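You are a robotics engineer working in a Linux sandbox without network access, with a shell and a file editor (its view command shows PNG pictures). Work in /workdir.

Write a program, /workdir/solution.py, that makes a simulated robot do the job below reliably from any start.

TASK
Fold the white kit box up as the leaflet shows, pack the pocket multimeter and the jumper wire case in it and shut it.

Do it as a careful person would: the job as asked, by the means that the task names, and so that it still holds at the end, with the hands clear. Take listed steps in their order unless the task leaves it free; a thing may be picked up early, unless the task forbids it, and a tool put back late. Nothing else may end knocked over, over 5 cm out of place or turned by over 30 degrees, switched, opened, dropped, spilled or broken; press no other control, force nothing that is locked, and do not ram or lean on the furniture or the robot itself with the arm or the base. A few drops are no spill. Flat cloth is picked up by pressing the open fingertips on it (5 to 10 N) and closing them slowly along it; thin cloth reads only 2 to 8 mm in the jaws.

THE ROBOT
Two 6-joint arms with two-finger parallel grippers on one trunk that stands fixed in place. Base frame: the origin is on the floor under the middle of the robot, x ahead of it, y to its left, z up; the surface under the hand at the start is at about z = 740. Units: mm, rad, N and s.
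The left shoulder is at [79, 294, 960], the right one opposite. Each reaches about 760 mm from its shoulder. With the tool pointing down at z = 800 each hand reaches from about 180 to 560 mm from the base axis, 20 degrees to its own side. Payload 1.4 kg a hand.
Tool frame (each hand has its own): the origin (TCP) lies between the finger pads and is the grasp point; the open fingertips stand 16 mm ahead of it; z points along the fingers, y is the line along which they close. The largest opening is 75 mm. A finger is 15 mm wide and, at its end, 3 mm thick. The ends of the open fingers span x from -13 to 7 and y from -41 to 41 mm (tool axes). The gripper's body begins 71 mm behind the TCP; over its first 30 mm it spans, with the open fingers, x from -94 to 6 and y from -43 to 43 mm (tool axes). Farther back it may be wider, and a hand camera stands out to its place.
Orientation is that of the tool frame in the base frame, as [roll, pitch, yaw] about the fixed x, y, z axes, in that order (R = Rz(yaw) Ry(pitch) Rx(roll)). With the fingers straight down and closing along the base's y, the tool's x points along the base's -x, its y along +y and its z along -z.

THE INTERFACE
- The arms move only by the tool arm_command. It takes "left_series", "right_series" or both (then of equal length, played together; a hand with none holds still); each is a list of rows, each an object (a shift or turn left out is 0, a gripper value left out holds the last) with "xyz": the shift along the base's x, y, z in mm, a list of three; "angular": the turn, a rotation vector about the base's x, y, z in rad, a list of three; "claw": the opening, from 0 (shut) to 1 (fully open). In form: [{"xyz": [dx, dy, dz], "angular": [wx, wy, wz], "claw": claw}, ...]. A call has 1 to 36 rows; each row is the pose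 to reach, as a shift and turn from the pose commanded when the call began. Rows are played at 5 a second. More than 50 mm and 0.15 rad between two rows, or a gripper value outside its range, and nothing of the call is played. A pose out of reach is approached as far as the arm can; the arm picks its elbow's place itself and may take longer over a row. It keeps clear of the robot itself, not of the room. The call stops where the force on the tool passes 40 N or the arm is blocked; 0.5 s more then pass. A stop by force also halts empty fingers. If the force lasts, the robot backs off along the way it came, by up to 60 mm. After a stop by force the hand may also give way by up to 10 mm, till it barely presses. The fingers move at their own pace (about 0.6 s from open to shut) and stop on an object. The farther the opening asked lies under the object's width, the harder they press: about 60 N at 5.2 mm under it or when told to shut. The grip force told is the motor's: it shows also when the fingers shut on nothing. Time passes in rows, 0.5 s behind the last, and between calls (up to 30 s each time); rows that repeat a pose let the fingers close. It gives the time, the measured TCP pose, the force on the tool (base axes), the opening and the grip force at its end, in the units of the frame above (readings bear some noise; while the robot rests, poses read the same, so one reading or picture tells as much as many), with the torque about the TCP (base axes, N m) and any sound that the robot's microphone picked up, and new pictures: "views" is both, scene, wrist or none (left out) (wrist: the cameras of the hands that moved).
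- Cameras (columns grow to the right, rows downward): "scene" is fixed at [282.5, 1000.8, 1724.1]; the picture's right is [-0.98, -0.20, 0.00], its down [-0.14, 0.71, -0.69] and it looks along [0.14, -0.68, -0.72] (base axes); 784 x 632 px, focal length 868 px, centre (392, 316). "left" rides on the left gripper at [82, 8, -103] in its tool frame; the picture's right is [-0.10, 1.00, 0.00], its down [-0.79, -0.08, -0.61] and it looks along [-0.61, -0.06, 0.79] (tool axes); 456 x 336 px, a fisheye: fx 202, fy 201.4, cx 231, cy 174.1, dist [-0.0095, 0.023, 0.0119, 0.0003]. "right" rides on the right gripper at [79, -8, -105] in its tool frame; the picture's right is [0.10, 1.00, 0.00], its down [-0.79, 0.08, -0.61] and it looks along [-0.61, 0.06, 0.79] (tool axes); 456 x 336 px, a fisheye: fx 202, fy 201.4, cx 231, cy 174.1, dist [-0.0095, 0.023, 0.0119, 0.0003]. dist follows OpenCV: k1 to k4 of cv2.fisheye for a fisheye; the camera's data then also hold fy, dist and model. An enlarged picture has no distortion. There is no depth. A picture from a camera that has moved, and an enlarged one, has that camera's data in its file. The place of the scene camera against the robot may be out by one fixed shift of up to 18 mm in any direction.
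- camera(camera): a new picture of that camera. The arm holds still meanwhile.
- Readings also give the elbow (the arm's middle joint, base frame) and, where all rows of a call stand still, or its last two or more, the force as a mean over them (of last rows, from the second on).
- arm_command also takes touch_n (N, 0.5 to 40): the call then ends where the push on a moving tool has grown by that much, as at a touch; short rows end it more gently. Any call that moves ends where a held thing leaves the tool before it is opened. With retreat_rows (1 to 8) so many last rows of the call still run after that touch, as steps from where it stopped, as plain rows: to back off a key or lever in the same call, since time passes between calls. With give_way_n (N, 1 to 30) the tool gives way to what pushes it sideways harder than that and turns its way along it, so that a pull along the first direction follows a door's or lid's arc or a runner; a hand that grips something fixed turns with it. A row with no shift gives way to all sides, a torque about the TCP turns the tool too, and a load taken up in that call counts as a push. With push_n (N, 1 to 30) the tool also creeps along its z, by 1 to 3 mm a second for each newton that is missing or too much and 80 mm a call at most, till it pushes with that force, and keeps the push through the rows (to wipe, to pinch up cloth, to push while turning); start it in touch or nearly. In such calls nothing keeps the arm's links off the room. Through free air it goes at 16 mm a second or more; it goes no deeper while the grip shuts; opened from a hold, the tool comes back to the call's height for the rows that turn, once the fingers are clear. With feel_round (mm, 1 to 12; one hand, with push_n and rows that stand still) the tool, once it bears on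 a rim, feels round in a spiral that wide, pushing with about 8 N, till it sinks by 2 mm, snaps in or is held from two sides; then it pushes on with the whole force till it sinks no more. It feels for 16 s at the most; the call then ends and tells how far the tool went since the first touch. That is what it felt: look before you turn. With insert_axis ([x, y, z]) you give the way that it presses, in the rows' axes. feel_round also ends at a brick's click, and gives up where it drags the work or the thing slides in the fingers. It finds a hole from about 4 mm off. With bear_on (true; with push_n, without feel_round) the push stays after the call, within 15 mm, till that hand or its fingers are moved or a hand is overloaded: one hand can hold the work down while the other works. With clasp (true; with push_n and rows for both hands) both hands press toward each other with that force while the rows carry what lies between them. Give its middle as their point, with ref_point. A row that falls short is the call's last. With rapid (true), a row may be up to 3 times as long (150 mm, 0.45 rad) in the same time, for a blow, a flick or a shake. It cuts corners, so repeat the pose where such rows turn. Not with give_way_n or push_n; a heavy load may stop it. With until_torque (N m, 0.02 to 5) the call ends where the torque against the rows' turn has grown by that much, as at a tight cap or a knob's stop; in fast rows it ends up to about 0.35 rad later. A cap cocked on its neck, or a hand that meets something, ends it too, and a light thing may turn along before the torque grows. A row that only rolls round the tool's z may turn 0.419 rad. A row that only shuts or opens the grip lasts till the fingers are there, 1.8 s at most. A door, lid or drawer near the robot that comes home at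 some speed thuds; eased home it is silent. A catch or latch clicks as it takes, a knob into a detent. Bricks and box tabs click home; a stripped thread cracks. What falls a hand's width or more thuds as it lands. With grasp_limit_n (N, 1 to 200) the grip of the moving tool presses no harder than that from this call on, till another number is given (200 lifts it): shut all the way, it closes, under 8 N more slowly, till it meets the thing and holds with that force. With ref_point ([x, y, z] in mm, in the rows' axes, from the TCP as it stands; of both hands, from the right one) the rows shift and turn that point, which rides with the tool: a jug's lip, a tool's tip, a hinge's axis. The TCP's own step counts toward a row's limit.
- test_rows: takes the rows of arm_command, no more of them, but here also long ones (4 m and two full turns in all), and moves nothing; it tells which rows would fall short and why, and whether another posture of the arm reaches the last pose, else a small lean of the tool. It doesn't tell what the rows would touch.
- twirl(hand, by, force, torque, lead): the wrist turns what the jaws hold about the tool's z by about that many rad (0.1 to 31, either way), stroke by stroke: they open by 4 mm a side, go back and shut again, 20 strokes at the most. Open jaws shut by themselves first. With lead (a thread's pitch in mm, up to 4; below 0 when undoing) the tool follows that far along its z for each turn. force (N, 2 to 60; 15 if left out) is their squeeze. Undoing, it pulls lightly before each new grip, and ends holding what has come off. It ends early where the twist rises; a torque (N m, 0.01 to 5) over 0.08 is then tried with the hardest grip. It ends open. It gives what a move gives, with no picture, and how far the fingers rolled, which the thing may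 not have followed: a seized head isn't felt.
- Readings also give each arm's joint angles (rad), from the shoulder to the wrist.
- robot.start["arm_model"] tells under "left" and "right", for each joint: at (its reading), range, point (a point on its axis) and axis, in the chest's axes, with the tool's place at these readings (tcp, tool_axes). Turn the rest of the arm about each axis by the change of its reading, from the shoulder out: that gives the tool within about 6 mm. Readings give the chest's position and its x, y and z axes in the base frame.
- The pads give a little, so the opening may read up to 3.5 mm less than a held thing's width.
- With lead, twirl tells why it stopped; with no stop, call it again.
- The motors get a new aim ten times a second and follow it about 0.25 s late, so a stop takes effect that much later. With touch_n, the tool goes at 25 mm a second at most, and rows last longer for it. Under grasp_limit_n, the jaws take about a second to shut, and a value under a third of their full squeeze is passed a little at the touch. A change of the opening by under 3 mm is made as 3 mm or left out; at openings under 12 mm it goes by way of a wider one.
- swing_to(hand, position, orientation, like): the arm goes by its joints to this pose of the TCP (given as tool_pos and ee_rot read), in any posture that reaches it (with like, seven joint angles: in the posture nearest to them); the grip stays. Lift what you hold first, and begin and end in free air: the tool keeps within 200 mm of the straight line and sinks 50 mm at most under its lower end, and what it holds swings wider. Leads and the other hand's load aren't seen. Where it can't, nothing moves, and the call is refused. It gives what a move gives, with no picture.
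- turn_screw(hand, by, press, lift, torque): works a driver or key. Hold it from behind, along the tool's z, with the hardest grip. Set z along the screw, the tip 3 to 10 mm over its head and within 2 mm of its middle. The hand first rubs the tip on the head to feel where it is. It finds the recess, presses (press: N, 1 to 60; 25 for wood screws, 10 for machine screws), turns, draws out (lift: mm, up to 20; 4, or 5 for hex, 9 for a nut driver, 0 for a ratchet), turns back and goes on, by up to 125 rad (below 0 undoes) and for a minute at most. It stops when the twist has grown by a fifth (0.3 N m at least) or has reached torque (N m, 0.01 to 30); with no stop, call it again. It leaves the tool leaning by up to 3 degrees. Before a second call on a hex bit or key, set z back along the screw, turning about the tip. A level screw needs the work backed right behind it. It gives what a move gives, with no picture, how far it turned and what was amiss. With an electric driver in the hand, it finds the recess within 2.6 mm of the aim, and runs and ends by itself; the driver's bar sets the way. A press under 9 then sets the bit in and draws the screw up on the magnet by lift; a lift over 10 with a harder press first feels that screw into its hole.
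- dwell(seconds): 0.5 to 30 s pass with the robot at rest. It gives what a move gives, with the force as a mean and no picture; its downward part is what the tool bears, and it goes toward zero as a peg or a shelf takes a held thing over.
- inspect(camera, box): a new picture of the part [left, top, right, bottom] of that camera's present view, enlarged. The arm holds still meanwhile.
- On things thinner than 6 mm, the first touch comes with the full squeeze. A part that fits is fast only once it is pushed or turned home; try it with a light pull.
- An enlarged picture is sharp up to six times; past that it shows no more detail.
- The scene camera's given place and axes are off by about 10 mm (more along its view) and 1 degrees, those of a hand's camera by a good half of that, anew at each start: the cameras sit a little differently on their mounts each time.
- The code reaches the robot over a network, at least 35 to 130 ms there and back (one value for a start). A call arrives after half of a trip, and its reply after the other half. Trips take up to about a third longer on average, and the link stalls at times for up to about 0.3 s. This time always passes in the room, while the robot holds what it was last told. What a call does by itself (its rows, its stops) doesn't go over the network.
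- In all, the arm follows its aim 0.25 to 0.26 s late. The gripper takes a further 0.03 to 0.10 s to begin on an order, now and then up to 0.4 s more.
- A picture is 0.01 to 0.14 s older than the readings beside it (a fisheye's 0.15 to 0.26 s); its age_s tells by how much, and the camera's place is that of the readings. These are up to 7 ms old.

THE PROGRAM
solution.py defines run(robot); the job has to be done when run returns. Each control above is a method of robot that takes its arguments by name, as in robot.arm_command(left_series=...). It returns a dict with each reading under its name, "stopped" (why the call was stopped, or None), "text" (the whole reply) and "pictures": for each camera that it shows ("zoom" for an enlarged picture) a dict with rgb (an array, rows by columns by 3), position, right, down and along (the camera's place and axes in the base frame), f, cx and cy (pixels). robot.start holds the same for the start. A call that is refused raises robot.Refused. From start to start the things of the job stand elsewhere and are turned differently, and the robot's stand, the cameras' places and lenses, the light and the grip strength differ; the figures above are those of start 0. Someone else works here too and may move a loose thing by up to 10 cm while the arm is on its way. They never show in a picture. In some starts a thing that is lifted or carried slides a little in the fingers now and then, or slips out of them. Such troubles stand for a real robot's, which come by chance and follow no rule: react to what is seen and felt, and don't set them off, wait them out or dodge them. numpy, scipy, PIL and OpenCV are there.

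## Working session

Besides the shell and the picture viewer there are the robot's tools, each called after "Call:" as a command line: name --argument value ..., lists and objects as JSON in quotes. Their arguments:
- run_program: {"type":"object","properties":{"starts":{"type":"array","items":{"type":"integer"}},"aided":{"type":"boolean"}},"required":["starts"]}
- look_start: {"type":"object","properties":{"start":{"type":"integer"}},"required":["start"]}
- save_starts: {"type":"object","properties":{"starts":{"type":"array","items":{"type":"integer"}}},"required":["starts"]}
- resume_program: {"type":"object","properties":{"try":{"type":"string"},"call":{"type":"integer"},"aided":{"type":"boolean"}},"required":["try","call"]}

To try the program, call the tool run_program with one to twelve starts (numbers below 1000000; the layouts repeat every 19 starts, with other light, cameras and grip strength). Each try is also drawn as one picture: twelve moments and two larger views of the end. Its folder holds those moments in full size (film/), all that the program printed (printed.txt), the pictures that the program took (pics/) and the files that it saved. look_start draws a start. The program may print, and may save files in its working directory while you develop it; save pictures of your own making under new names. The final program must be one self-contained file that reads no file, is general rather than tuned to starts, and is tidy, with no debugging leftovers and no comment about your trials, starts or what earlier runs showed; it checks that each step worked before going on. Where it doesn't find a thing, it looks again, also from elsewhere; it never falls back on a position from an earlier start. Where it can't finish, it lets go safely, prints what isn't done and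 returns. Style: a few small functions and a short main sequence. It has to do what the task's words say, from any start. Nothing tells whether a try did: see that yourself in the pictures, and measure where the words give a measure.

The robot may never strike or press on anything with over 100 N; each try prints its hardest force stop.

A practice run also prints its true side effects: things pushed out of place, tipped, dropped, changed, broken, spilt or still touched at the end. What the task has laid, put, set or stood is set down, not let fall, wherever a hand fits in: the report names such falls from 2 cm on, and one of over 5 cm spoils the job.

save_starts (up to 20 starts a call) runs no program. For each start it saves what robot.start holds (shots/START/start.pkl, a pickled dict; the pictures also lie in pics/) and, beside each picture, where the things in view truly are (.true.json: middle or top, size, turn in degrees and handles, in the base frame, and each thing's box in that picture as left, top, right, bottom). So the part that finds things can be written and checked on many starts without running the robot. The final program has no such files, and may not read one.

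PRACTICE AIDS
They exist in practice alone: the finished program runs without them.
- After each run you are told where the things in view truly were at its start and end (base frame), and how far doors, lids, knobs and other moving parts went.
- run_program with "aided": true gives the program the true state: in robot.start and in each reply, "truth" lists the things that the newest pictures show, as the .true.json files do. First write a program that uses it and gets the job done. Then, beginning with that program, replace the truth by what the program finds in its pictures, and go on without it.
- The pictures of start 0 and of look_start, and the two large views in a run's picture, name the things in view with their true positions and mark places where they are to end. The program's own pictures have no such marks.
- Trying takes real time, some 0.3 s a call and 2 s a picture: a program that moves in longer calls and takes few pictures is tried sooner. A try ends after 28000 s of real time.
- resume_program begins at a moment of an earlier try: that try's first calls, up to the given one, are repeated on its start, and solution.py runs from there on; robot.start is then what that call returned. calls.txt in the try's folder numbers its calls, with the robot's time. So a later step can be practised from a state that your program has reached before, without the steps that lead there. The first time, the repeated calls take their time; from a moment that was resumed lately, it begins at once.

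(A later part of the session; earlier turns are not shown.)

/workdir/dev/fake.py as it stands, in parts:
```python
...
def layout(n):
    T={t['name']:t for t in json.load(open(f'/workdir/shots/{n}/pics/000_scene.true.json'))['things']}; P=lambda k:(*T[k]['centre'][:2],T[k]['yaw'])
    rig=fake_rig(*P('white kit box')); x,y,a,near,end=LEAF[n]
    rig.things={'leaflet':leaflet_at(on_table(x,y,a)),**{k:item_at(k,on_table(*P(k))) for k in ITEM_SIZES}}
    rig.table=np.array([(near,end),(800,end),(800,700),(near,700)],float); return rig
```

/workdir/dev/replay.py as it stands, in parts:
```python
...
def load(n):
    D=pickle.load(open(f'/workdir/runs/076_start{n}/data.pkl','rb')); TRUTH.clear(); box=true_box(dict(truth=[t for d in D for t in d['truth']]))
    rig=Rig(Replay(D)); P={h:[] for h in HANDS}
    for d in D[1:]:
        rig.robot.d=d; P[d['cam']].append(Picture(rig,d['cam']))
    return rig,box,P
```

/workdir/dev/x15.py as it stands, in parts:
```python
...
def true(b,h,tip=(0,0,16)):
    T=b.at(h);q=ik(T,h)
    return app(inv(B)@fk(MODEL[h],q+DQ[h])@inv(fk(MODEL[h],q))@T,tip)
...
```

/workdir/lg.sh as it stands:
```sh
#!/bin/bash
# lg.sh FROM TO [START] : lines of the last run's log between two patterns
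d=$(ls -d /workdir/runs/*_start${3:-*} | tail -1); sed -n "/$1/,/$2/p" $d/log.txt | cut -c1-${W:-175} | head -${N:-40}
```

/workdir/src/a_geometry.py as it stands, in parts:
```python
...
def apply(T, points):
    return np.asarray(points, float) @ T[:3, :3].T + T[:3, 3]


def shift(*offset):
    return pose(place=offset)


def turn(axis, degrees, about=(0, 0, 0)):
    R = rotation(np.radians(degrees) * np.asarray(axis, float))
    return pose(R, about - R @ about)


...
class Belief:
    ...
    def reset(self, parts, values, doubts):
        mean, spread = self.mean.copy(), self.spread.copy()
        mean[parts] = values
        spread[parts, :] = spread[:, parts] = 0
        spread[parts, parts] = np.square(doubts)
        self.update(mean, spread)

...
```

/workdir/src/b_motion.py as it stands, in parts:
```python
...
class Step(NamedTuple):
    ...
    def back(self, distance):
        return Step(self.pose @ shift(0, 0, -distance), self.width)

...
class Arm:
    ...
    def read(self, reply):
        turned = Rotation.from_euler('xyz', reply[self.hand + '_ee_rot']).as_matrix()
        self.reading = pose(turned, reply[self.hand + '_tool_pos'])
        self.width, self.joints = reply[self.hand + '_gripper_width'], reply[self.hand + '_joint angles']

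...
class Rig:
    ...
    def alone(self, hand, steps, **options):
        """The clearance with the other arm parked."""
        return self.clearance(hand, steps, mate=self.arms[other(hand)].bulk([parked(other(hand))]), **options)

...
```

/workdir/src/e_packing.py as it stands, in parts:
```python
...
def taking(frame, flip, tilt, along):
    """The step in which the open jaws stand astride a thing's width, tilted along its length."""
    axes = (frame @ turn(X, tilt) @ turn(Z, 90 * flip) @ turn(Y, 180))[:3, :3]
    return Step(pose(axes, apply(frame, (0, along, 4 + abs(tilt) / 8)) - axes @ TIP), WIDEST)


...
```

View /workdir/runs/084_start15/film.png

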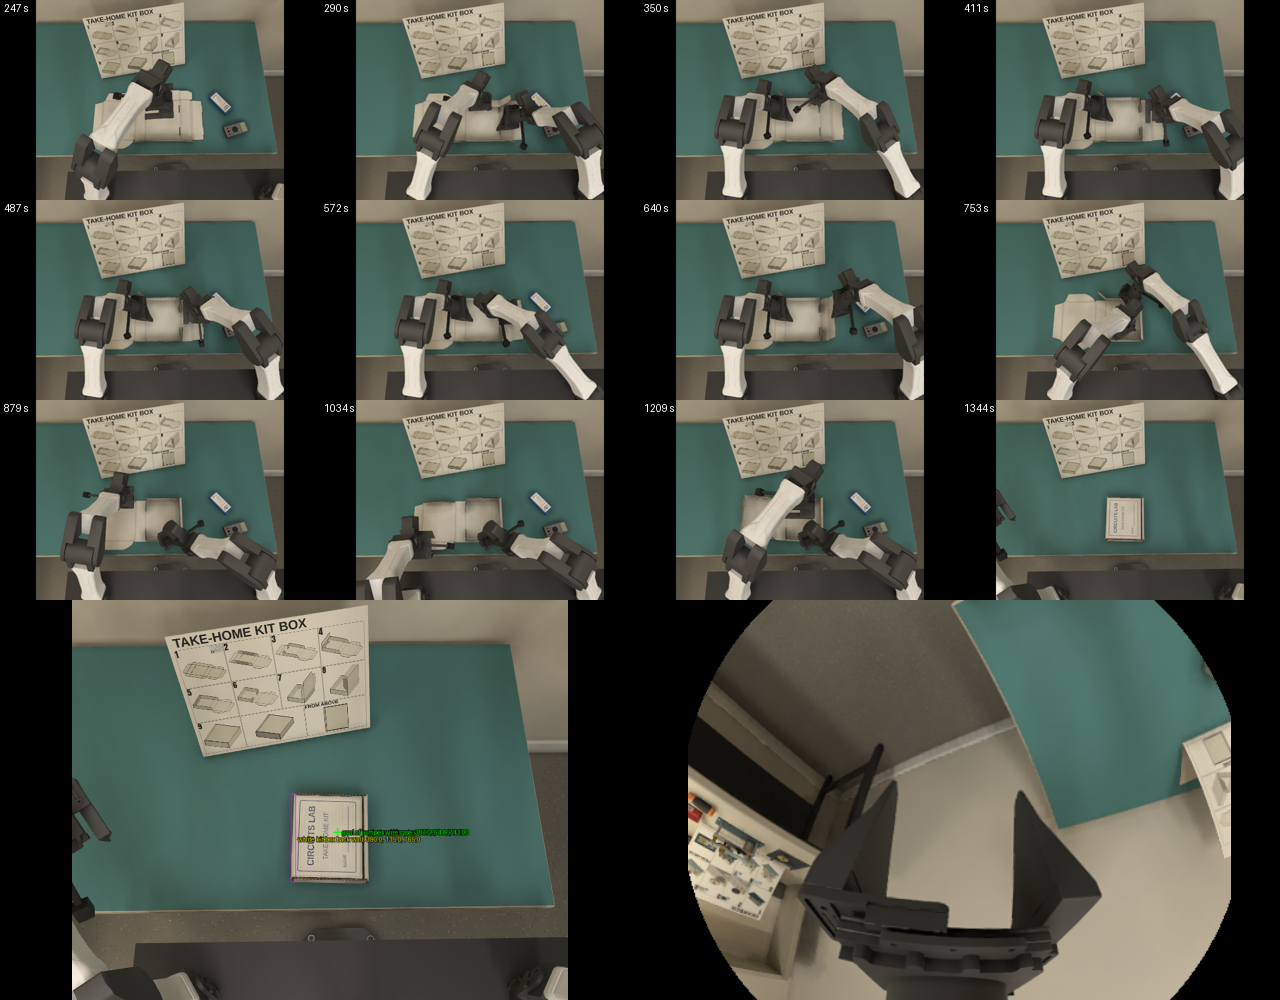

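```bash
cd /workdir && N=140 W=170 ./lg.sh 'plan' 'xxxx' 15 | grep -v 'plan look' | grep -v '^\[' | sed 's/ t\[0 0 0 0 0 0\]//; s/ look \([0-9]*\) \([^ ]*\) .*|/ look \1 \2 |/' | cut -c1-150
```

```text
 plan raise the wall top right 15 -12 1 20.4 right front ear
 look 25 132/158s1 | d3,3,0.8 rs=92
 [423.1]  rocked r [ -15.9 -116. -4.5][ -15.6 -171.3 13.5] e[-0.6 -2.3 -8.2][0.1 0.8 0. ] w58.2 F[ 0 -2 18] 
 [434.8]  rocked r [ -15.3 -125.9 -4. ][ -15.3 -165.4 21.5] e[-0.1 -8.5 -9.8][-1. 0.5 -0.4] w47.0 F[ 0 -2 18] 
 [447.5]  rocked r [ -29.7 -126.9 -3.8][ -29.5 -165.9 21.8] e[-13.4 -9.2 -9.9][-1.5 3.7 -2.1] w46.7 F[-2 -1 19] 
 [460.1]  rocked r [ -30.5 -127.1 -3.6][ -30.3 -165.8 21.6] e[-14.1 -9.4 -9.8][-1.3 3.9 -2.2] w46.2 F[-2 -2 18] 
 plan raise the wall top right 15 -12 1 21.2 right front ear
 look 27 154/182s2 | d6,3,0.5 rfe=87 lfe=84 iw=8
 [490.5]  rocked r [ -18.7 -119.5 -4.2][ -18.8 -170.2 14.7] e[-3.4 -3.9 -9.7][-0.2 1. -0.5] w54.1 F[ 1 -1 18] 
 [502.2]  rocked r [ -18.1 -129.2 -2.9][ -18.2 -164.2 22.1] e[ -2.7 -10.2 -11.2][-1.6 1.2 -1. ] w43.0 F[ 0 -2 17] 
 [515.0]  rocked r [ -18.4 -131.5 -2.3][ -18.6 -164.4 21.4] e[ -3. -11.3 -11.3][-1.9 1.2 -1.2] w40.6 F[ 0 -2 17] 
 [527.7]  rocked r [ -18.7 -131.4 -2.5][ -18.9 -164.6 21.6] e[ -3.4 -11.4 -11.3][-2. 1. -1.2] w41.0 F[ 1 -2 17] 
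 plan raise the wall top right 15 -12 1 21.1 right front ear
 look 29 135/156s2 | d6,2,0.5 rfe=87 lfe=84 fw=-0 wt=5 iw=19
 [558.9]  rocked r [ -17.6 -129.3 -3.9][ -17.7 -168.5 12.4] e[ -2.4 -7.7 -11.5][-1.7 0.8 -0.5] w42.4 F[ 1 0 18] 
 [570.6]  rocked r [ -16.9 -131.5 -2.3][ -17.3 -163.4 21.3] e[ -1.8 -11. -11.9][-1.9 0.7 -1.2] w39.7 F[ 0 -3 16] 
 [583.2]  rocked r [ -17.3 -132.5 -1.9][ -17.6 -163.6 21.9] e[ -2.2 -11.4 -11.5][-2.8 0.3 -0.8] w39.2 F[ 2 0 17] 
 [595.9]  rocked r [ -17.3 -131.5 -2.8][ -17.8 -163.8 21.1] e[ -2.2 -11.2 -12.3][-2. 0.7 -1.3] w40.2 F[ 0 -3 18] 
 plan raise the front wall right 0 0 1 45.9 joints
 look 31 143/153s2 | d4,1,0.7 rfe=87 lfe=84 fw=-0 wt=5 iw=25
 [625.1]  pinched r [ -7.4 -131.5 37.3][ -7.4 -133.6 37.3] e[-0.8 -2.8 -2.3][-0.4 0.5 0.2] w2.1 F[-1 -2 -1] t 
 [635.7] peak r [ -6.6 -77.9 82.4][ -6.6 -80. 82.8] e[-0.1 -1.4 -4.5][-0.5 0.2 0.1] w2.1 F[-1 -4 -4] t | d4,2,0.7 z745.0 lfe=88 fw=80 wt=4 iw=14
 plan roll the wall over right -45 0 1 8.7 arm
 look 33 150/258s1 | d4,3,0.3 lfe=88 wt=5 iw=22
 [659.6] over r [ 39.2 -51.9 31.6][ 39.1 -100.2 31.7] e[ 0.6 0.5 -5.8][-0.1 -0. -0.1] w48.3 F[-2 0 5] t | d4,3,0.4 fw=87 wt=22 iw=106
 [665.6] squeezed r [ 39.6 -72.5 10.2][ 39.5 -80.7 10.2] e[0.9 2.5 0.7][-0.2 -0.4 -0.2] w8.2 F[ 3 3 18] t | d4,3,0.3 ls=88 fw=91 wt=58 iw=122
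 plan prop the inner wall 10 5.9 arm
 look 34 63/66s2 | d5,0,0.8 
 [676.7] propped l [-51. -64.3 -1.5][-51. -71.7 8.6] e[-1.2 -0.6 -7.3][ 1.2 -0.5 0.3] w12.5 F[ 1 3 20] t | d5,0,0.9 
 plan press the wall home 0 0 0 -55 28.1 arm
 look 35 115/116s2 | d4,-1,0.5 rs=92
 [692.4] press r [ -8. -74.8 43.4][ -8. -74.8 43.4] e[-4.1 -4.7 -9.6][-1.5 0.9 0. ] w0.0 F[-1 0 20] | d4,-1,0.5 rs=92 wt=69 iw=109
 [694.7] push l [-53.1 -64.4 -1.7][-53.2 -73.7 11.1] e[-1.5 -1.1 -6.2][ 1. -0.4 0.3] w15.8 F[ 0 2 18] t | d4,-1,0.5 rs=92 wt=70 iw=110
 [696.9] push l [-53.4 -62.2 -1.4][-53.5 -73.5 14.5] e[-1.6 0.3 -4.6][ 0.2 0.1 -0. ] w19.5 F[ 2 2 19] t | d4,-1,0.5 rs=92 wt=71 iw=109
 [699.4] push l [-53.2 -60.3 -1.7][-53.2 -74. 18.2] e[-1.3 1. -3. ][-0.3 0.3 0. ] w24.2 F[ 1 3 19] t | d4,-1,0.5 rs=92 wt=76 iw=104
TEXT heard: click, click
 [702.0] push l [-53.1 -60.4 -1.8][-53.1 -74.1 18.1] e[-1.2 0.9 -3.1][-0.3 0.2 0. ] w24.2 F[ 1 4 20] t | d4,-1,0.5 rs=92 wt=82 iw=99
 plan fold the left back ear left -27.0 90.0 -1 20 150 21.1 joints
 plan hold the box z[-0.28,0.5,-0.82]x[-0.48,-0.81,-0.33] 16.7 right side
 look 37 126/132s2 | d5,2,0.4 
 [752.6] peak l [-81.7 53.9 26.8][-83.5 52.8 26.8] e[-1.9 3.2 -1.8][0.5 0.9 0.7] w2.1 F[0 1 0] t | d4,3,0.4 lbe=149
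 plan fold the right back ear left 27.0 -90.0 -1 0 150 18.6 joints
 plan hold the box z[0.3,0.49,-0.82]x[0.46,-0.82,-0.33] 16.4 strain
 look 39 127/160s1 | d3,1,0.6 
 [814.8] peak l [71.1 40.8 28.3][72.8 39.8 28.3] e[-1. 1.4 0.6][ 0.2 0.2 -0.3] w1.9 F[-1 0 0] t | d3,1,0.6 rbe=149
 plan raise the right lid wing left 65 0 -1 41.7 strain
 look 41 156/171s1 | d4,-1,0.5 
 [844.0]  rocked l [124.6 221.1 6.4][ 75.9 220.8 -2.9] e[ 1.7 -2.1 -6.8][-0.6 0.3 0.3] w49.6 F[ 2 0 19] 
 [854.1]  rocked l [118.9 221.5 11.9][ 77.7 221.4 -3.4] e[ 1.9 -1.6 -8.2][-0.7 -0.1 -0.1] w44.0 F[ 2 0 17] 
 [865.0]  rocked l [117.4 221.3 9.8][ 81.3 221.4 -3.9] e[ 2.9 -1.6 -9.5][-0.9 -0.4 -0.3] w38.6 F[ 3 0 15] 
 [875.9]  rocked l [118.1 221.1 10.1][ 86.6 221.1 -2.2] e[ 5.7 -1.8 -8.5][-1. -1. -0.3] w33.9 F[ 2 0 16] 
 plan bend the right lid wing left 65 0 -1 53.0 joints
 look 43 159/173s1 | d4,0,0.7 fw=90
 [901.9]  pinched l [ 96.4 222.1 24.3][ 92.6 222.1 24.7] e[ 0.3 -1. -6.4][-0.2 0.4 0. ] w3.8 F[ 2 -2 -1] t 
 [906.5] in l [ 70.6 224.2 20.1][ 57.5 224.1 12. ] e[-6.7 1. -4.7][-0.2 1.2 0.2] w15.4 F[4 1 1] t | d3,1,1.6 fw=90 rlw=124
 [918.5] peak l [ 52.1 224.2 1.9][ 30. 224.1 2.1] e[-14.4 0.8 -11.2][0.4 2.6 0.3] w22.1 F[ 0 0 10] t | d3,1,1.7 fw=90 rlw=172
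 plan raise the left lid wing left -80 0 1 16.1 stand
 look 45 186/216s1 | d5,-1,0.3 lbe=88 fw=90
 [941.9]  rocked l [-77.9 204.9 -1. ][-86.4 205.1 0.3] e[15.6 -3. -8.8][-0.8 -2.9 -0.9] w8.6 F[ 2 1 14] 
 plan raise the left lid wing left -80 0 1 16.1 stand
 look 47 186/212s1 | d5,-1,0.2 lbe=88 fw=90 llw=1
 [965.4]  rocked l [-83.3 204.8 -0.8][-90.6 204.9 0.3] e[11. -3.1 -8.7][-0.9 -2.5 -1.1] w7.4 F[ 4 2 10] t[ 0 -1 0 0 0 0] 
 plan raise the left lid wing left -80 0 1 15.5 stand
 look 49 186/212s1 | d5,-1,0.2 rbe=87 lbe=88 llw=1
 [987.3]  rocked l [-78.3 208.4 -1.6][-128.7 208.3 8.7] e[-4.7 0.2 -5.1][0. 0.4 0. ] w51.5 F[-1 -1 17] 
 [997.5]  rocked l [-82.3 208.4 -1.5][-124.8 208.2 15. ] e[-6.9 0.1 -5.8][0.1 0.9 0.1] w45.6 F[-2 -1 18] 
 [1008.5]  rocked l [-85. 208.1 -1.6][-123.9 207.9 13.9] e[-7.7 -0.1 -6.5][-0.1 1.4 0.2] w41.9 F[-1 -1 18] 
 [1019.4]  rocked l [-90.7 207.9 -1.2][-123.6 207.8 12.2] e[-10.3 -0.3 -7.2][0.1 1.8 0.1] w35.5 F[-1 0 16] 
 plan bend the left lid wing left -65 0 -1 37.4 stand
 look 51 110/111s1 | d6,-1,0.3 rbe=87 lbe=88 fw=90
 [1047.1]  pinched l [-105.5 210.2 26.7][-98.8 210.2 27.2] e[-7.5 0. -2.8][ 0.1 1.4 -0.3] w6.7 F[-2 1 0] t 
 [1051.6] in l [-65.7 211.4 23.7][-52.4 211.2 15.9] e[11.5 1.2 -0.8][-0.4 -2.8 -0.4] w15.4 F[-4 1 3] t | d9,-3,-2.2 rbe=87 lbe=88 fw=90 llw=121
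 [1063.3] peak l [-57.3 212.5 7. ][-35.4 212.7 6.9] e[ 9.2 2.2 -6. ][ 0.9 -1.9 0.5] w21.9 F[-1 -1 5] t | d9,-3,-2.3 rbe=87 lbe=88 fw=90 llw=159
 plan raise the lid flap left 0 0 -1 37.1 right lid wing
 look 53 138/164s2 | d5,-1,0.6 rbe=87 lbe=88 fw=90
 [1090.3]  rocked l [ -6.9 315. 8.3][ -6.7 263.7 -1.8] e[-0.3 0.8 -5.5][-0.1 0.1 0.2] w52.3 F[ 1 1 20] 
 [1100.3]  rocked l [ -7.1 311.4 15.1][ -6.9 268.6 -1.5] e[-0.5 3.5 -5.9][ 0.7 -0.1 0.3] w45.8 F[ 1 2 18] 
 [1111.2]  rocked l [ -7.1 310.5 13.3][ -7. 271.4 -1.6] e[-0.5 4.5 -6.8][0.5 0.1 0.2] w41.9 F[ 0 1 20] 
 [1122.1]  rocked l [ -6.9 309.6 12.8][ -6.9 273.6 -1.3] e[-0.3 5. -7. ][1. 0.2 0.1] w38.6 F[ 0 1 18] 
 plan bend the flap left 0 0 -1 43.3 right lid wing
 look 55 155/163s2 | d4,-1,0.4 rbe=87 lbe=88 fw=90
 [1148.3]  pinched l [ -9.5 285. 26.5][ -9.5 282.1 26.8] e[-2.8 -0.3 -2.3][-0.7 0.7 0.3] w2.9 F[-1 0 0] t 
 [1162.6] peak l [ -8.7 266. 23. ][ -8.7 263.9 21.3] e[-2.1 0.3 -0.9][ 0.2 0.6 -0.1] w2.7 F[-2 2 2] t[ 0 -1 0 -2 0 0] | d4,-1,0.4 rbe=87 lbe=88 fw=90 
 plan raise the lid right lid wing left 40 38 1 24.1 joints
 look 57 120/122s1 | d4,0,0.2 rbe=87 lbe=88 fw=90
 [1197.4] peak l [ 84. 112.1 152.4][ 85.7 111.8 152.6] e[0.5 3.4 1.1][ 0.3 -0.4 0.4] w1.8 F[-1 2 0] t | d4,-0,-0.1 rbe=87 lbe=88 fw=90 bw=52 l=15 rlw=
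 plan carry the pocket multimeter @426,62,-3 1 15 0 13.5 right side
 item pocket multimeter [ 333. -272.   14.] 0.5
 [1229.8] taken r [ -61.1 -343.2 4.7][ -9.7 -328. 4.6] e[-1. 0.1 0.4][-0. 0. -0.1] w53.6 F[0 0 1] t | d4,1,0.5 rbe=88 lbe=88
 [1235.7] carried r [14.7 -0.8 71.5][68.3 -0.7 71.4] e[-0.4 -2.4 -2.8][-0.3 0.2 0.1] w53.6 F[-4 -4 -2] t | d4,1,0.5 rbe=88 lbe=88
 [1241.8] down r [13.1 2.4 8.9][66.7 2.7 9. ] e[-2.1 0.8 3.7][ 0.1 -0. 0.3] w53.6 F[1 1 0] t[ 0 -1 -1 0 0 0] | d4,1,0.5 rbe=88 lbe=88
 plan carry the jumper wire case @343,67,-2 1 0 0 12.5 pocket multimeter
 item jumper wire case [ 459. -215.  -50.] 0.6
 [1258.8] taken r [ 62.3 -255.7 3.5][ 95.5 -292.2 3.6] e[-1.8 -0.6 -0.4][-0.3 0.2 -0. ] w49.3 F[0 0 1] | d3,-0,0.2 rbe=88 lbe=88 l=2
 [1263.3] carried r [-65.3 0.9 73.9][-16. 0.8 73.8] e[ 1.4 -0.7 -0.2][-0. 0.1 -0. ] w49.3 F[-4 -6 0] t | d3,-0,0.3 rbe=88 lbe=88 l=2
 [1269.4] down r [-66. 0.9 6.3][-16.7 0.8 6.3] e[ 0.6 -0.7 1.3][ 0. 0.1 -0.1] w49.3 F[-4 -4 2] | d3,-0,0.3 rbe=88 lbe=88 l=2
 plan shut the lid 30 90 0 -90 25 23.8 jumper wire case
 look 63 161/172s1 | d4,2,0.4 rbe=88 lbe=88 bw=20 l=2
 [1287.0] horn r [ -9.5 -68.1 41.5][ -9.5 -68.1 41.5] e[-2.9 -2.2 -5.4][-0.9 0.3 0.3] w0.0 F[-2 0 0] | d4,2,0.4 rbe=88 lbe=88 bw=20 l=2
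 look 64 164/168s1 | d4,1,0.5 rbe=88 lbe=88
 [1302.7] over l [ -7.3 -13.6 101.5][ -7.3 -13.6 101.5] e[-0.8 1.7 12.1][-0.2 0.1 0.1] w0.0 F[-1 3 6] t | d4,1,0.6 rbe=88 lbe=88 bw=90 l=59
 [1308.5] pressed l [ -6.8 -19.5 84.4][ -6.8 -19.5 84.4] e[-0.3 4.1 11.2][-0.2 0.4 0.2] w0.0 F[ 2 6 19] t | d4,1,0.7 rbe=88 lbe=88 bw=90 l=67 lfp=92
 [1312.3] out l [ -6.6 -27.1 42.6][ -6.6 -27.1 42.6] e[-0.1 -1.1 -8.6][ 0.5 -0.4 -0.5] w0.0 F[1 0 3] t | d4,-3,0.4 rbe=88 lbe=88 bw=88 l=95 lfp=85
```

```bash
cd /workdir/runs/084_start15 && python - <<'E'
import pickle,cv2,numpy as np,sys
sys.path.insert(0,'/workdir')
ims=[]
for n in (59,60,61,62):
    P=pickle.load(open(f'shot{n:03d}.pkl','rb'))[0]
    ims.append(cv2.resize(P['rgb'].astype('f4').clip(0,255).astype('u1')[...,::-1],None,fx=1.4,fy=1.4))
cv2.imwrite('/workdir/m.png',np.vstack([np.hstack(ims[:2]),np.hstack(ims[2:])]))
E
```

```text
(no output)
```

View /workdir/m.png

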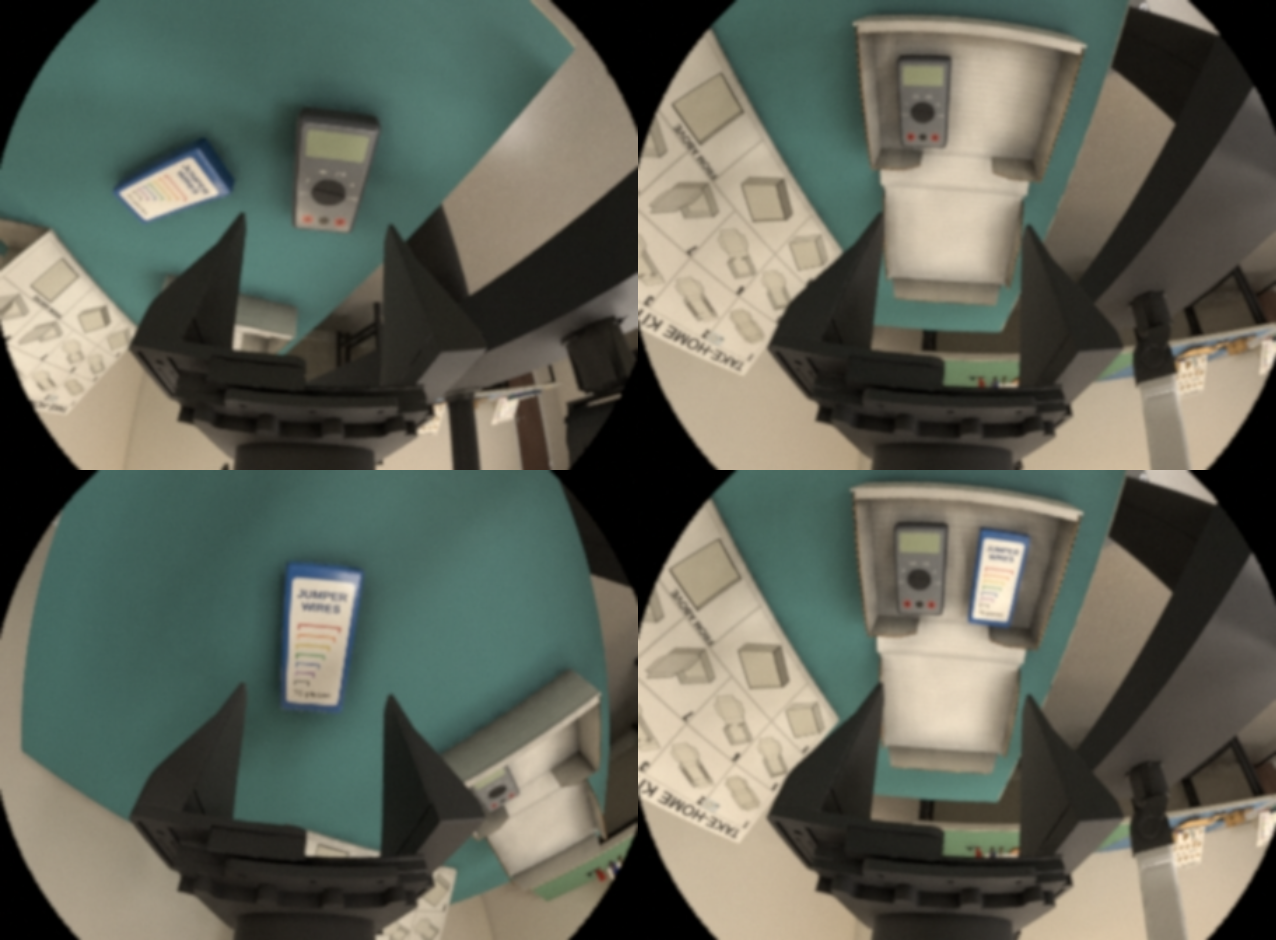

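```bash
cd /workdir && cat > dev/t.py <<'E'
exec(open('/workdir/dev/fake.py').read())
import json
for n in range(19):
    T={t['name']:t for t in json.load(open(f'/workdir/shots/{n}/pics/000_scene.true.json'))['things']}
    print(n,[(*np.int32(T[k]['centre'][:2]).tolist(),round(T[k]['yaw'])) for k in ITEM_SIZES if k in T],end='; ')
print()
rig=layout(4); rig.belief.reset(PLACE_PART,(382,55,-2),1); name='jumper wire case'
F=rig.things[name].frame; out=[]
for flip,tilt,side,along in itertools.product((1,-1),(-35,-40,-45,-50),(0,6,-6,12,-12),(25,35,45)):
    s=taking(F,flip,tilt,along); c=apply(s.pose,TIP); s=s._replace(pose=shift(0,0,abs(side)*.5)@turn(F[:3,1],side,c)@s.pose)
    out.append((round(rig.alone('right',[s,s.back(70)],but=[name]),1),rig.tightest,flip,tilt,side,along))
for o in sorted(out)[::-1][:14]: print(o)
E
python dev/t.py
```

```text
0 [(461, -93, -78), (308, -149, 38)]; 1 [(484, -216, -145), (323, -246, -104)]; 2 [(410, -170, -52), (252, -182, -140)]; 3 [(549, -12, 157), (415, -128, -148)]; 4 [(720, -138, 144), (454, -315, 154)]; 5 [(489, -167, -86), (419, -316, -54)]; 6 [(320, -125, -85), (552, -140, 7)]; 7 [(556, -142, 11), (248, -201, -151)]; 8 [(541, -139, 62), (262, -174, -84)]; 9 [(648, -174, 82), (461, -344, -59)]; 10 [(508, -180, -176), (384, -183, -14)]; 11 [(519, -261, -142), (320, -214, 155)]; 12 [(537, -260, -156), (362, -304, 4)]; 13 [(578, -216, 90), (447, -311, 134)]; 14 [(517, -74, -178), (340, -173, 18)]; 15 [(467, -211, 131), (339, -268, -165)]; 16 [(559, -181, 60), (347, -291, -169)]; 17 [(509, -82, -50), (457, -237, 149)]; 18 [(526, -334, 82), (352, -264, -126)]; 
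(np.float64(48.5), 'joints', -1, -40, 12, 45)
(np.float64(43.1), 'table', -1, -45, 12, 45)
(np.float64(43.1), 'table', -1, -45, 12, 35)
(np.float64(43.1), 'table', -1, -45, 12, 25)
(np.float64(38.0), 'table', -1, -45, 6, 45)
(np.float64(32.2), 'joints', -1, -40, 12, 35)
(np.float64(23.5), 'joints', -1, -45, 6, 35)
(np.float64(17.1), 'table', -1, -50, 12, 45)
(np.float64(17.1), 'table', -1, -50, 12, 35)
(np.float64(17.1), 'table', -1, -50, 12, 25)
(np.float64(11.5), 'table', -1, -50, 6, 45)
(np.float64(11.5), 'table', -1, -50, 6, 35)
(np.float64(11.5), 'table', -1, -50, 6, 25)
(np.float64(9.8), 'joints', -1, -35, 12, 45)
```

```bash
cd /workdir && wc -l src/*.py dev/*.py && cat solution.py && cat src/a_geometry.py
```

```text
   323 src/a_geometry.py
   275 src/b_motion.py
   405 src/c_vision.py
   464 src/d_folding.py
   150 src/e_packing.py
   142 src/f_job.py
   114 dev/aid.py
    34 dev/armmodel.py
    53 dev/body.py
    41 dev/cal.py
    43 dev/collfit.py
    22 dev/collfit2.py
    18 dev/dry.py
    31 dev/fake.py
    40 dev/fingers.py
    63 dev/fit0.py
    42 dev/handeye.py
    61 dev/kin.py
    60 dev/lib.py
    26 dev/map.py
    49 dev/model.py
    44 dev/old_clamp.py
   152 dev/old_lever.py
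   102 dev/old_lever2.py
   113 dev/old_nip.py
   145 dev/old_nip2.py
    41 dev/refine.py
    12 dev/replay.py
    15 dev/s_back.py
    14 dev/s_flaps.py
    11 dev/s_shoehorn.py
    21 dev/scan.py
     9 dev/stiff.py
    12 dev/t.py
    11 dev/t2.py
    43 dev/views.py
    21 dev/x15.py
  3222 total
exec(open('/workdir/dev/aid.py').read())
def run(robot):
    go(robot)
import contextlib
import itertools
import re
from typing import NamedTuple

import cv2
import numpy as np
from scipy.linalg import block_diag
from scipy.optimize import least_squares
from scipy.spatial.distance import cdist
from scipy.spatial.transform import Rotation

X, Y, Z = np.eye(3)
TABLE = 740.0
HANDS = ('left', 'right')


class Failed(Exception):
    """A step did not work."""


class NoRoom(Failed):
    """The arms cannot do a step where the things lie now."""


# ---------------------------------------------------------------- poses

def unit(v):
    return np.asarray(v, float) / np.linalg.norm(v)


def cross(a, b):
    return np.array([a[1] * b[2] - a[2] * b[1], a[2] * b[0] - a[0] * b[2], a[0] * b[1] - a[1] * b[0]])


def rotation(vector):
    return cv2.Rodrigues(np.asarray(vector, float))[0]


def rotvec(matrix):
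    return Rotation.from_matrix(matrix).as_rotvec()


def pose(axes=np.eye(3), place=(0, 0, 0)):
    T = np.eye(4)
    T[:3, :3], T[:3, 3] = axes, place
    return T


def inverse(T):
    return pose(T[:3, :3].T, -T[:3, :3].T @ T[:3, 3])


def apply(T, points):
    return np.asarray(points, float) @ T[:3, :3].T + T[:3, 3]


def shift(*offset):
    return pose(place=offset)


def turn(axis, degrees, about=(0, 0, 0)):
    R = rotation(np.radians(degrees) * np.asarray(axis, float))
    return pose(R, about - R @ about)


def on_table(x, y, yaw):
    return shift(x, y, TABLE) @ turn(Z, yaw)


def heading(T):
    return np.degrees(np.arctan2(T[1, 0], T[0, 0]))


def blend(A, B, share):
    turned = rotation(rotvec(B[:3, :3] @ A[:3, :3].T) * share)
    return pose(turned @ A[:3, :3], A[:3, 3] + (B[:3, 3] - A[:3, 3]) * share)


def ray(degrees):
    return np.array([np.cos(np.radians(degrees)), np.sin(np.radians(degrees)), 0])


def pointing(azimuth, tilt, roll):
    """Tool axes: the fingers point down, with the wrist tilted toward the azimuth."""
    return (turn(ray(azimuth + 90), tilt) @ turn(Z, azimuth + roll) @ turn(Y, 180))[:3, :3]


# ---------------------------------------------------------------- the arms

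SIDE = {'left': 1, 'right': -1}
UPPER_ARM, FOREARM, FOREARM_BEND, WRIST_LINK, HAND_LENGTH, HAND_OFFSET = 264.0, 252.2, 0.2402, 74.1, 166.0, 44.5
JOINT_RANGE = np.array([[-2.58, 3.01], [-1.53, 2.05], [0.45, 3.05], [-1.535, 1.535], [0.04, 3.10], [-2.05, 2.05]])
JOINT_STIFFNESS = np.array([70, 70, 70, 10, 10, 10]) * 1e3  # N mm per rad
TIP = np.array([-1.5, 0, 16])  # between the fingertips, in the tool frame
WIDEST = 75.0
FIRM = 55  # a limit on the squeeze that lets the gripper use its whole strength, in N


def shoulder(hand):
    return np.array([60, 300 * SIDE[hand], 960.0])


def joints_for(hand, T):
    """Joint angles for a tool pose. The elbow is stretched, and so out of its range, where the pose is too far."""
    x, z = T[:3, 0], T[:3, 2]
    wrist = T[:3, 3] - HAND_LENGTH * z - HAND_OFFSET * x - shoulder(hand)
    outward = unit(wrist * (1, 1, 0))
    across = cross(Z, outward)
    link = unit(z - (z @ across) * across)
    fore = wrist - WRIST_LINK * link
    reach, height = fore @ outward - 20, fore[2]
    cosine = (reach ** 2 + height ** 2 - UPPER_ARM ** 2 - FOREARM ** 2) / (2 * UPPER_ARM * FOREARM)
    elbow = np.arccos(np.clip(cosine, -1, 1))
    lift = np.arctan2(reach, height) - np.arctan2(FOREARM * np.sin(elbow), UPPER_ARM + FOREARM * np.cos(elbow))
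    pitch = np.arctan2(link @ outward, link[2]) % (2 * np.pi)
    x0 = cross(across, link)
    return np.array([-SIDE[hand] * np.arctan2(outward[1], outward[0]), lift, elbow + FOREARM_BEND,
                     pitch - lift - elbow - FOREARM_BEND, np.pi / 2 + SIDE[hand] * np.arcsin(z @ across),
                     -SIDE[hand] * np.arctan2(x @ cross(z, x0), x @ x0)])


def chain(hand, q):
    """The tool pose at these joint angles, with the joints' axes and a point on each."""
    side = SIDE[hand]
    outward = np.array([np.cos(q[0]), -side * np.sin(q[0]), 0])
    across = cross(Z, outward)
    upper, fore, link = (outward * np.sin(a) + Z * np.cos(a) for a in (q[1], q[1] + q[2] - FOREARM_BEND, q[1:4].sum()))
    points = shoulder(hand) + np.cumsum(
        [0 * Z, 20 * outward, UPPER_ARM * upper, FOREARM * fore, WRIST_LINK * link, 0 * Z], 0)
    z = link * np.sin(q[4]) - side * across * np.cos(q[4])
    x0 = cross(across, link)
    x = x0 * np.cos(q[5]) - side * cross(z, x0) * np.sin(q[5])
    T = pose(np.array([x, cross(z, x), z]).T, points[5] + HAND_LENGTH * z + HAND_OFFSET * x)
    return T, np.array([-side * Z, across, across, across, -side * x0, -side * z]), points


def footing(hand, errors):
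    """How an arm's foot is displaced. Its errors are six joint angles, a shift and two tilts."""
    return shift(*shoulder(hand) + errors[6:9]) @ pose(rotation([*errors[9:], 0])) @ shift(*-shoulder(hand))


def true_pose(hand, reading, errors):
    return footing(hand, errors) @ chain(hand, joints_for(hand, reading) + errors[:6])[0]


FINGER_BALLS = np.array([(x, radius, z, radius) for z, radius, xs in (
    (14.4, 1.6, (-7, -1.5, 4)), (6, 2.6, (-11, -4, 3)), (-3, 3.6, (-16, -7, 2.5)), (-14, 4.8, (-23, -11, 1)),
    (-27, 6.2, (-32, -16, 0)), (-42, 8, (-50, -25, -2)), (-58, 11, (-85, -65, -45, -25, -4))) for x in xs])
HAND_BALLS = np.array([(x, y, -80, 10) for x in (-85, -58, -31, -4) for y in (-34, 0, 34)]
                      + [(-44.5, 0, z, 31) for z in (-112, -140, -170)] + [(-82, 0, -100, 15), (92, 0, -115, 20)]
                      + [(x, 0, -115, 10) for x in (0, 25, 50)])
FINGERTIP_BALLS = 24  # so many of the first balls are the part of the fingers that works on things
GRIPPER_BALLS = 2 * len(FINGER_BALLS) + len(HAND_BALLS)


def arm_fingers(width):
    finger = FINGER_BALLS + (0, width / 2, 0, 0)
    return np.hstack([finger, finger * (1, -1, 1, 1)]).reshape(-1, 4)


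def arm_balls(hand, q, width):
    """The arm as balls (x, y, z, radius), from the fingertips to the shoulder."""
    T, axes, points = chain(hand, q)
    balls = np.vstack([arm_fingers(width), HAND_BALLS])
    balls[:, :3] = apply(T, balls[:, :3])
    motor = SIDE[hand] * axes[4]
    links = [(*points[4] + 42 * motor, 33), (*points[4] + 65 * motor, 33),
             (*(points[3] + points[4]) / 2 + 38 * motor, 30), (*points[3], 40), (*points[2], 50)]
    links += [(*points[3] + (points[2] - points[3]) * s, 36) for s in (0.16, 0.32, 0.48, 0.64, 0.8)]
    links += [(*points[2] + (points[1] - points[2]) * s, 38) for s in (0.2, 0.4, 0.6)]
    return np.vstack([balls, links])


class Block(NamedTuple):
    name: str
    frame: np.ndarray
    low: tuple
    high: tuple

    def gaps(self, balls):
        local = (balls[:, :3] - self.frame[:3, 3]) @ self.frame[:3, :3]
        beyond = np.maximum(self.low - local, local - self.high)
        return np.linalg.norm(np.maximum(beyond, 0), axis=1) + np.minimum(beyond.max(1), 0) - balls[:, 3]

    def grown(self, margin):
        return self._replace(low=np.subtract(self.low, margin), high=np.add(self.high, margin))

    def covers(self, eye, points):
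        """Whether the block lies on the lines of sight from the eye through these points."""
        start, ways = apply(inverse(self.frame), eye), (points - eye) @ self.frame[:3, :3] + 1e-9
        a, b = (self.low - start) / ways, (self.high - start) / ways
        return np.maximum(np.minimum(a, b).max(-1), 0) < np.maximum(a, b).min(-1)


STAND = (Block('beam', pose(), (-110, -430, 790), (140, 430, 880)), Block('pole', pose(), (-90, -40, 0), (-10, 40, 1800)))
TABLE_TOP = Block('table', pose(), (0, -2000, 0), (2000, 2000, TABLE))


# ---------------------------------------------------------------- the box
# Its frame lies under the middle of the base: y points to the lid, x to the right side.

CARD = 3.0
CREASE_MOMENT = 130  # what it takes to fold a long crease, in N mm


def mirrored(outline):
    return [(-x, y) for x, y in outline[::-1]]


def symmetric(half):
    return half + mirrored(half)


class Panel(NamedTuple):
    parent: str
    axis: tuple
    pivot: tuple
    outline: list


SIDE_WALL = [(96.6, -78.2), (143.5, -78.2), (143.5, 78.2), (96.6, 78.2)]
FRONT_EAR = [(98.8, -78.2), (98.8, -137.1), (131.0, -137.1), (141.4, -116.5), (141.4, -78.2)]
BACK_EAR = [(99.5, 78.2), (141.5, 78.2), (141.5, 112.7), (131.2, 132.4), (99.5, 132.4)]
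WING = [(91.8, 134.8), (98.3, 136), (106.7, 141.2), (113.6, 149), (122.4, 163.3), (129.9, 178.5), (129.9, 259.9),
        (91.8, 275.3)]
SLOT = [(34.7, -76.8), (70.9, -76.8), (70.9, -72.5), (34.7, -72.5)]
PANELS = {
    'base': Panel(None, None, None, symmetric([(96.6, -81.6), (96.6, 81.6)])),
    'right side': Panel('base', -Y, (96.6, 0), SIDE_WALL),
    'left side': Panel('base', Y, (-96.6, 0), mirrored(SIDE_WALL)),
    'right front ear': Panel('right side', -X, (96.6, -78.2), FRONT_EAR),
    'left front ear': Panel('left side', -X, (-96.6, -78.2), mirrored(FRONT_EAR)),
    'right back ear': Panel('right side', X, (96.6, 78.2), BACK_EAR),
    'left back ear': Panel('left side', X, (-96.6, 78.2), mirrored(BACK_EAR)),
    'front wall': Panel('base', -X, (0, -81.6), symmetric([(97, -128.5), (97, -81.6)])),
    'wall top': Panel('front wall', -X, (0, -128.5), symmetric([(93, -135.3), (93, -128.5)])),
    'inner wall': Panel('wall top', -X, (0, -135.3), symmetric(
        [(35.5, -179), (37, -182), (69, -182), (70.5, -179), (89.7, -179), (92.8, -135.3)])),
    'back wall': Panel('base', X, (0, 81.6), symmetric([(96.4, 81.6), (96.4, 128.7)])),
    'lid': Panel('back wall', X, (0, 128.7), symmetric([(92.5, 128.7), (92.5, 281.7)])),
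    'right lid wing': Panel('lid', -Y, (91.8, 281.7), WING),
    'left lid wing': Panel('lid', Y, (-91.8, 281.7), mirrored(WING)),
    'lid flap': Panel('lid', X, (0, 281.7), symmetric([(86.5, 281.7), (75, 320)])),
}


class Box:
    """Where the box lies and how far each crease is folded, in degrees."""

    def __init__(self, frame, angles=None):
        self.frame = frame
        self.angles = {**dict.fromkeys(list(PANELS)[1:], 0.0), **(angles or {})}
        self.frames = {'base': frame}
        for name, angle in self.angles.items():
            panel = PANELS[name]
            self.frames[name] = self.frames[panel.parent] @ turn(panel.axis, angle, np.r_[panel.pivot, CARD / 2])

    def folded(self, angles):
        return Box(self.frame, {**self.angles, **angles})

    def crease(self, name):
        """A crease's frame: x runs out along the unfolded panel, y is the way it folds, z is its axis."""
        panel = PANELS[name]
        return self.frames[panel.parent] @ pose(np.array([cross(Z, panel.axis), Z, panel.axis]).T,
                                                (*panel.pivot, CARD / 2))

    def blocks(self, moving=()):
        """The panels as obstacles, but for the moving ones and what hangs on them."""
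        left_out, blocks = set(moving), []
        for name, panel in PANELS.items():
            if name in left_out or panel.parent in left_out:
                left_out.add(name)
            else:
                blocks.append(Block(name, self.frames[name], (*np.min(panel.outline, 0), 0),
                                    (*np.max(panel.outline, 0), CARD)))
        return blocks

    def sweep(self, name, angles):
        """The blocks that a panel and what hangs on it pass through as it is folded to these angles."""
        fixed = {block.name for block in self.blocks([name])}
        return [block for angle in angles for block in self.folded({name: angle}).blocks() if block.name not in fixed]


# ---------------------------------------------------------------- what is believed

ARM_ERRORS = np.r_[np.radians([0, 0.5, 0.4, 0, 0, 0]), 0, 0, -4, np.radians([0, -1.1])]
ARM_DOUBTS = np.r_[np.radians([0.4, 0.6, 0.6, 2.5, 1.5, 3]), 10, 2.5, 3, np.radians([0.25, 0.4])]
JOINT_SLACK = np.radians([0.12, 0.12, 0.12, 0.3, 0.3, 0.3])  # what differs from one posture to the next
ARM_PART, PLACE_PART = {'left': slice(0, 11), 'right': slice(11, 22)}, [22, 23, 24]
CREASE_PART = {name: 25 + k for k, name in enumerate(list(PANELS)[1:])}


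def believed_box(values):
    return Box(on_table(*values[PLACE_PART]), {name: values[k] for name, k in CREASE_PART.items()})


class Belief:
    """The arms' errors, the box's place and the creases' angles, as a mean and its covariance."""

    def __init__(self):
        self.update(np.r_[ARM_ERRORS, ARM_ERRORS, np.zeros(17)],
                    np.diag(np.r_[ARM_DOUBTS, ARM_DOUBTS, np.full(17, 0.2)] ** 2))

    def update(self, mean, spread):
        self.mean, self.spread, self.box = mean, spread, believed_box(mean)

    def errors(self, hand):
        return self.mean[ARM_PART[hand]].copy()

    def reset(self, parts, values, doubts):
        mean, spread = self.mean.copy(), self.spread.copy()
        mean[parts] = values
        spread[parts, :] = spread[:, parts] = 0
        spread[parts, parts] = np.square(doubts)
        self.update(mean, spread)

    def expect(self, angles, doubt=8):
        self.reset([CREASE_PART[name] for name in angles], list(angles.values()), doubt)

    def loosen(self):
        """Allow for the box having slid a little, and for its folds having crept."""
        self.spread += np.diag(np.r_[np.zeros(22), 3, 3, 1, 0.015 * self.mean[25:]] ** 2)
```

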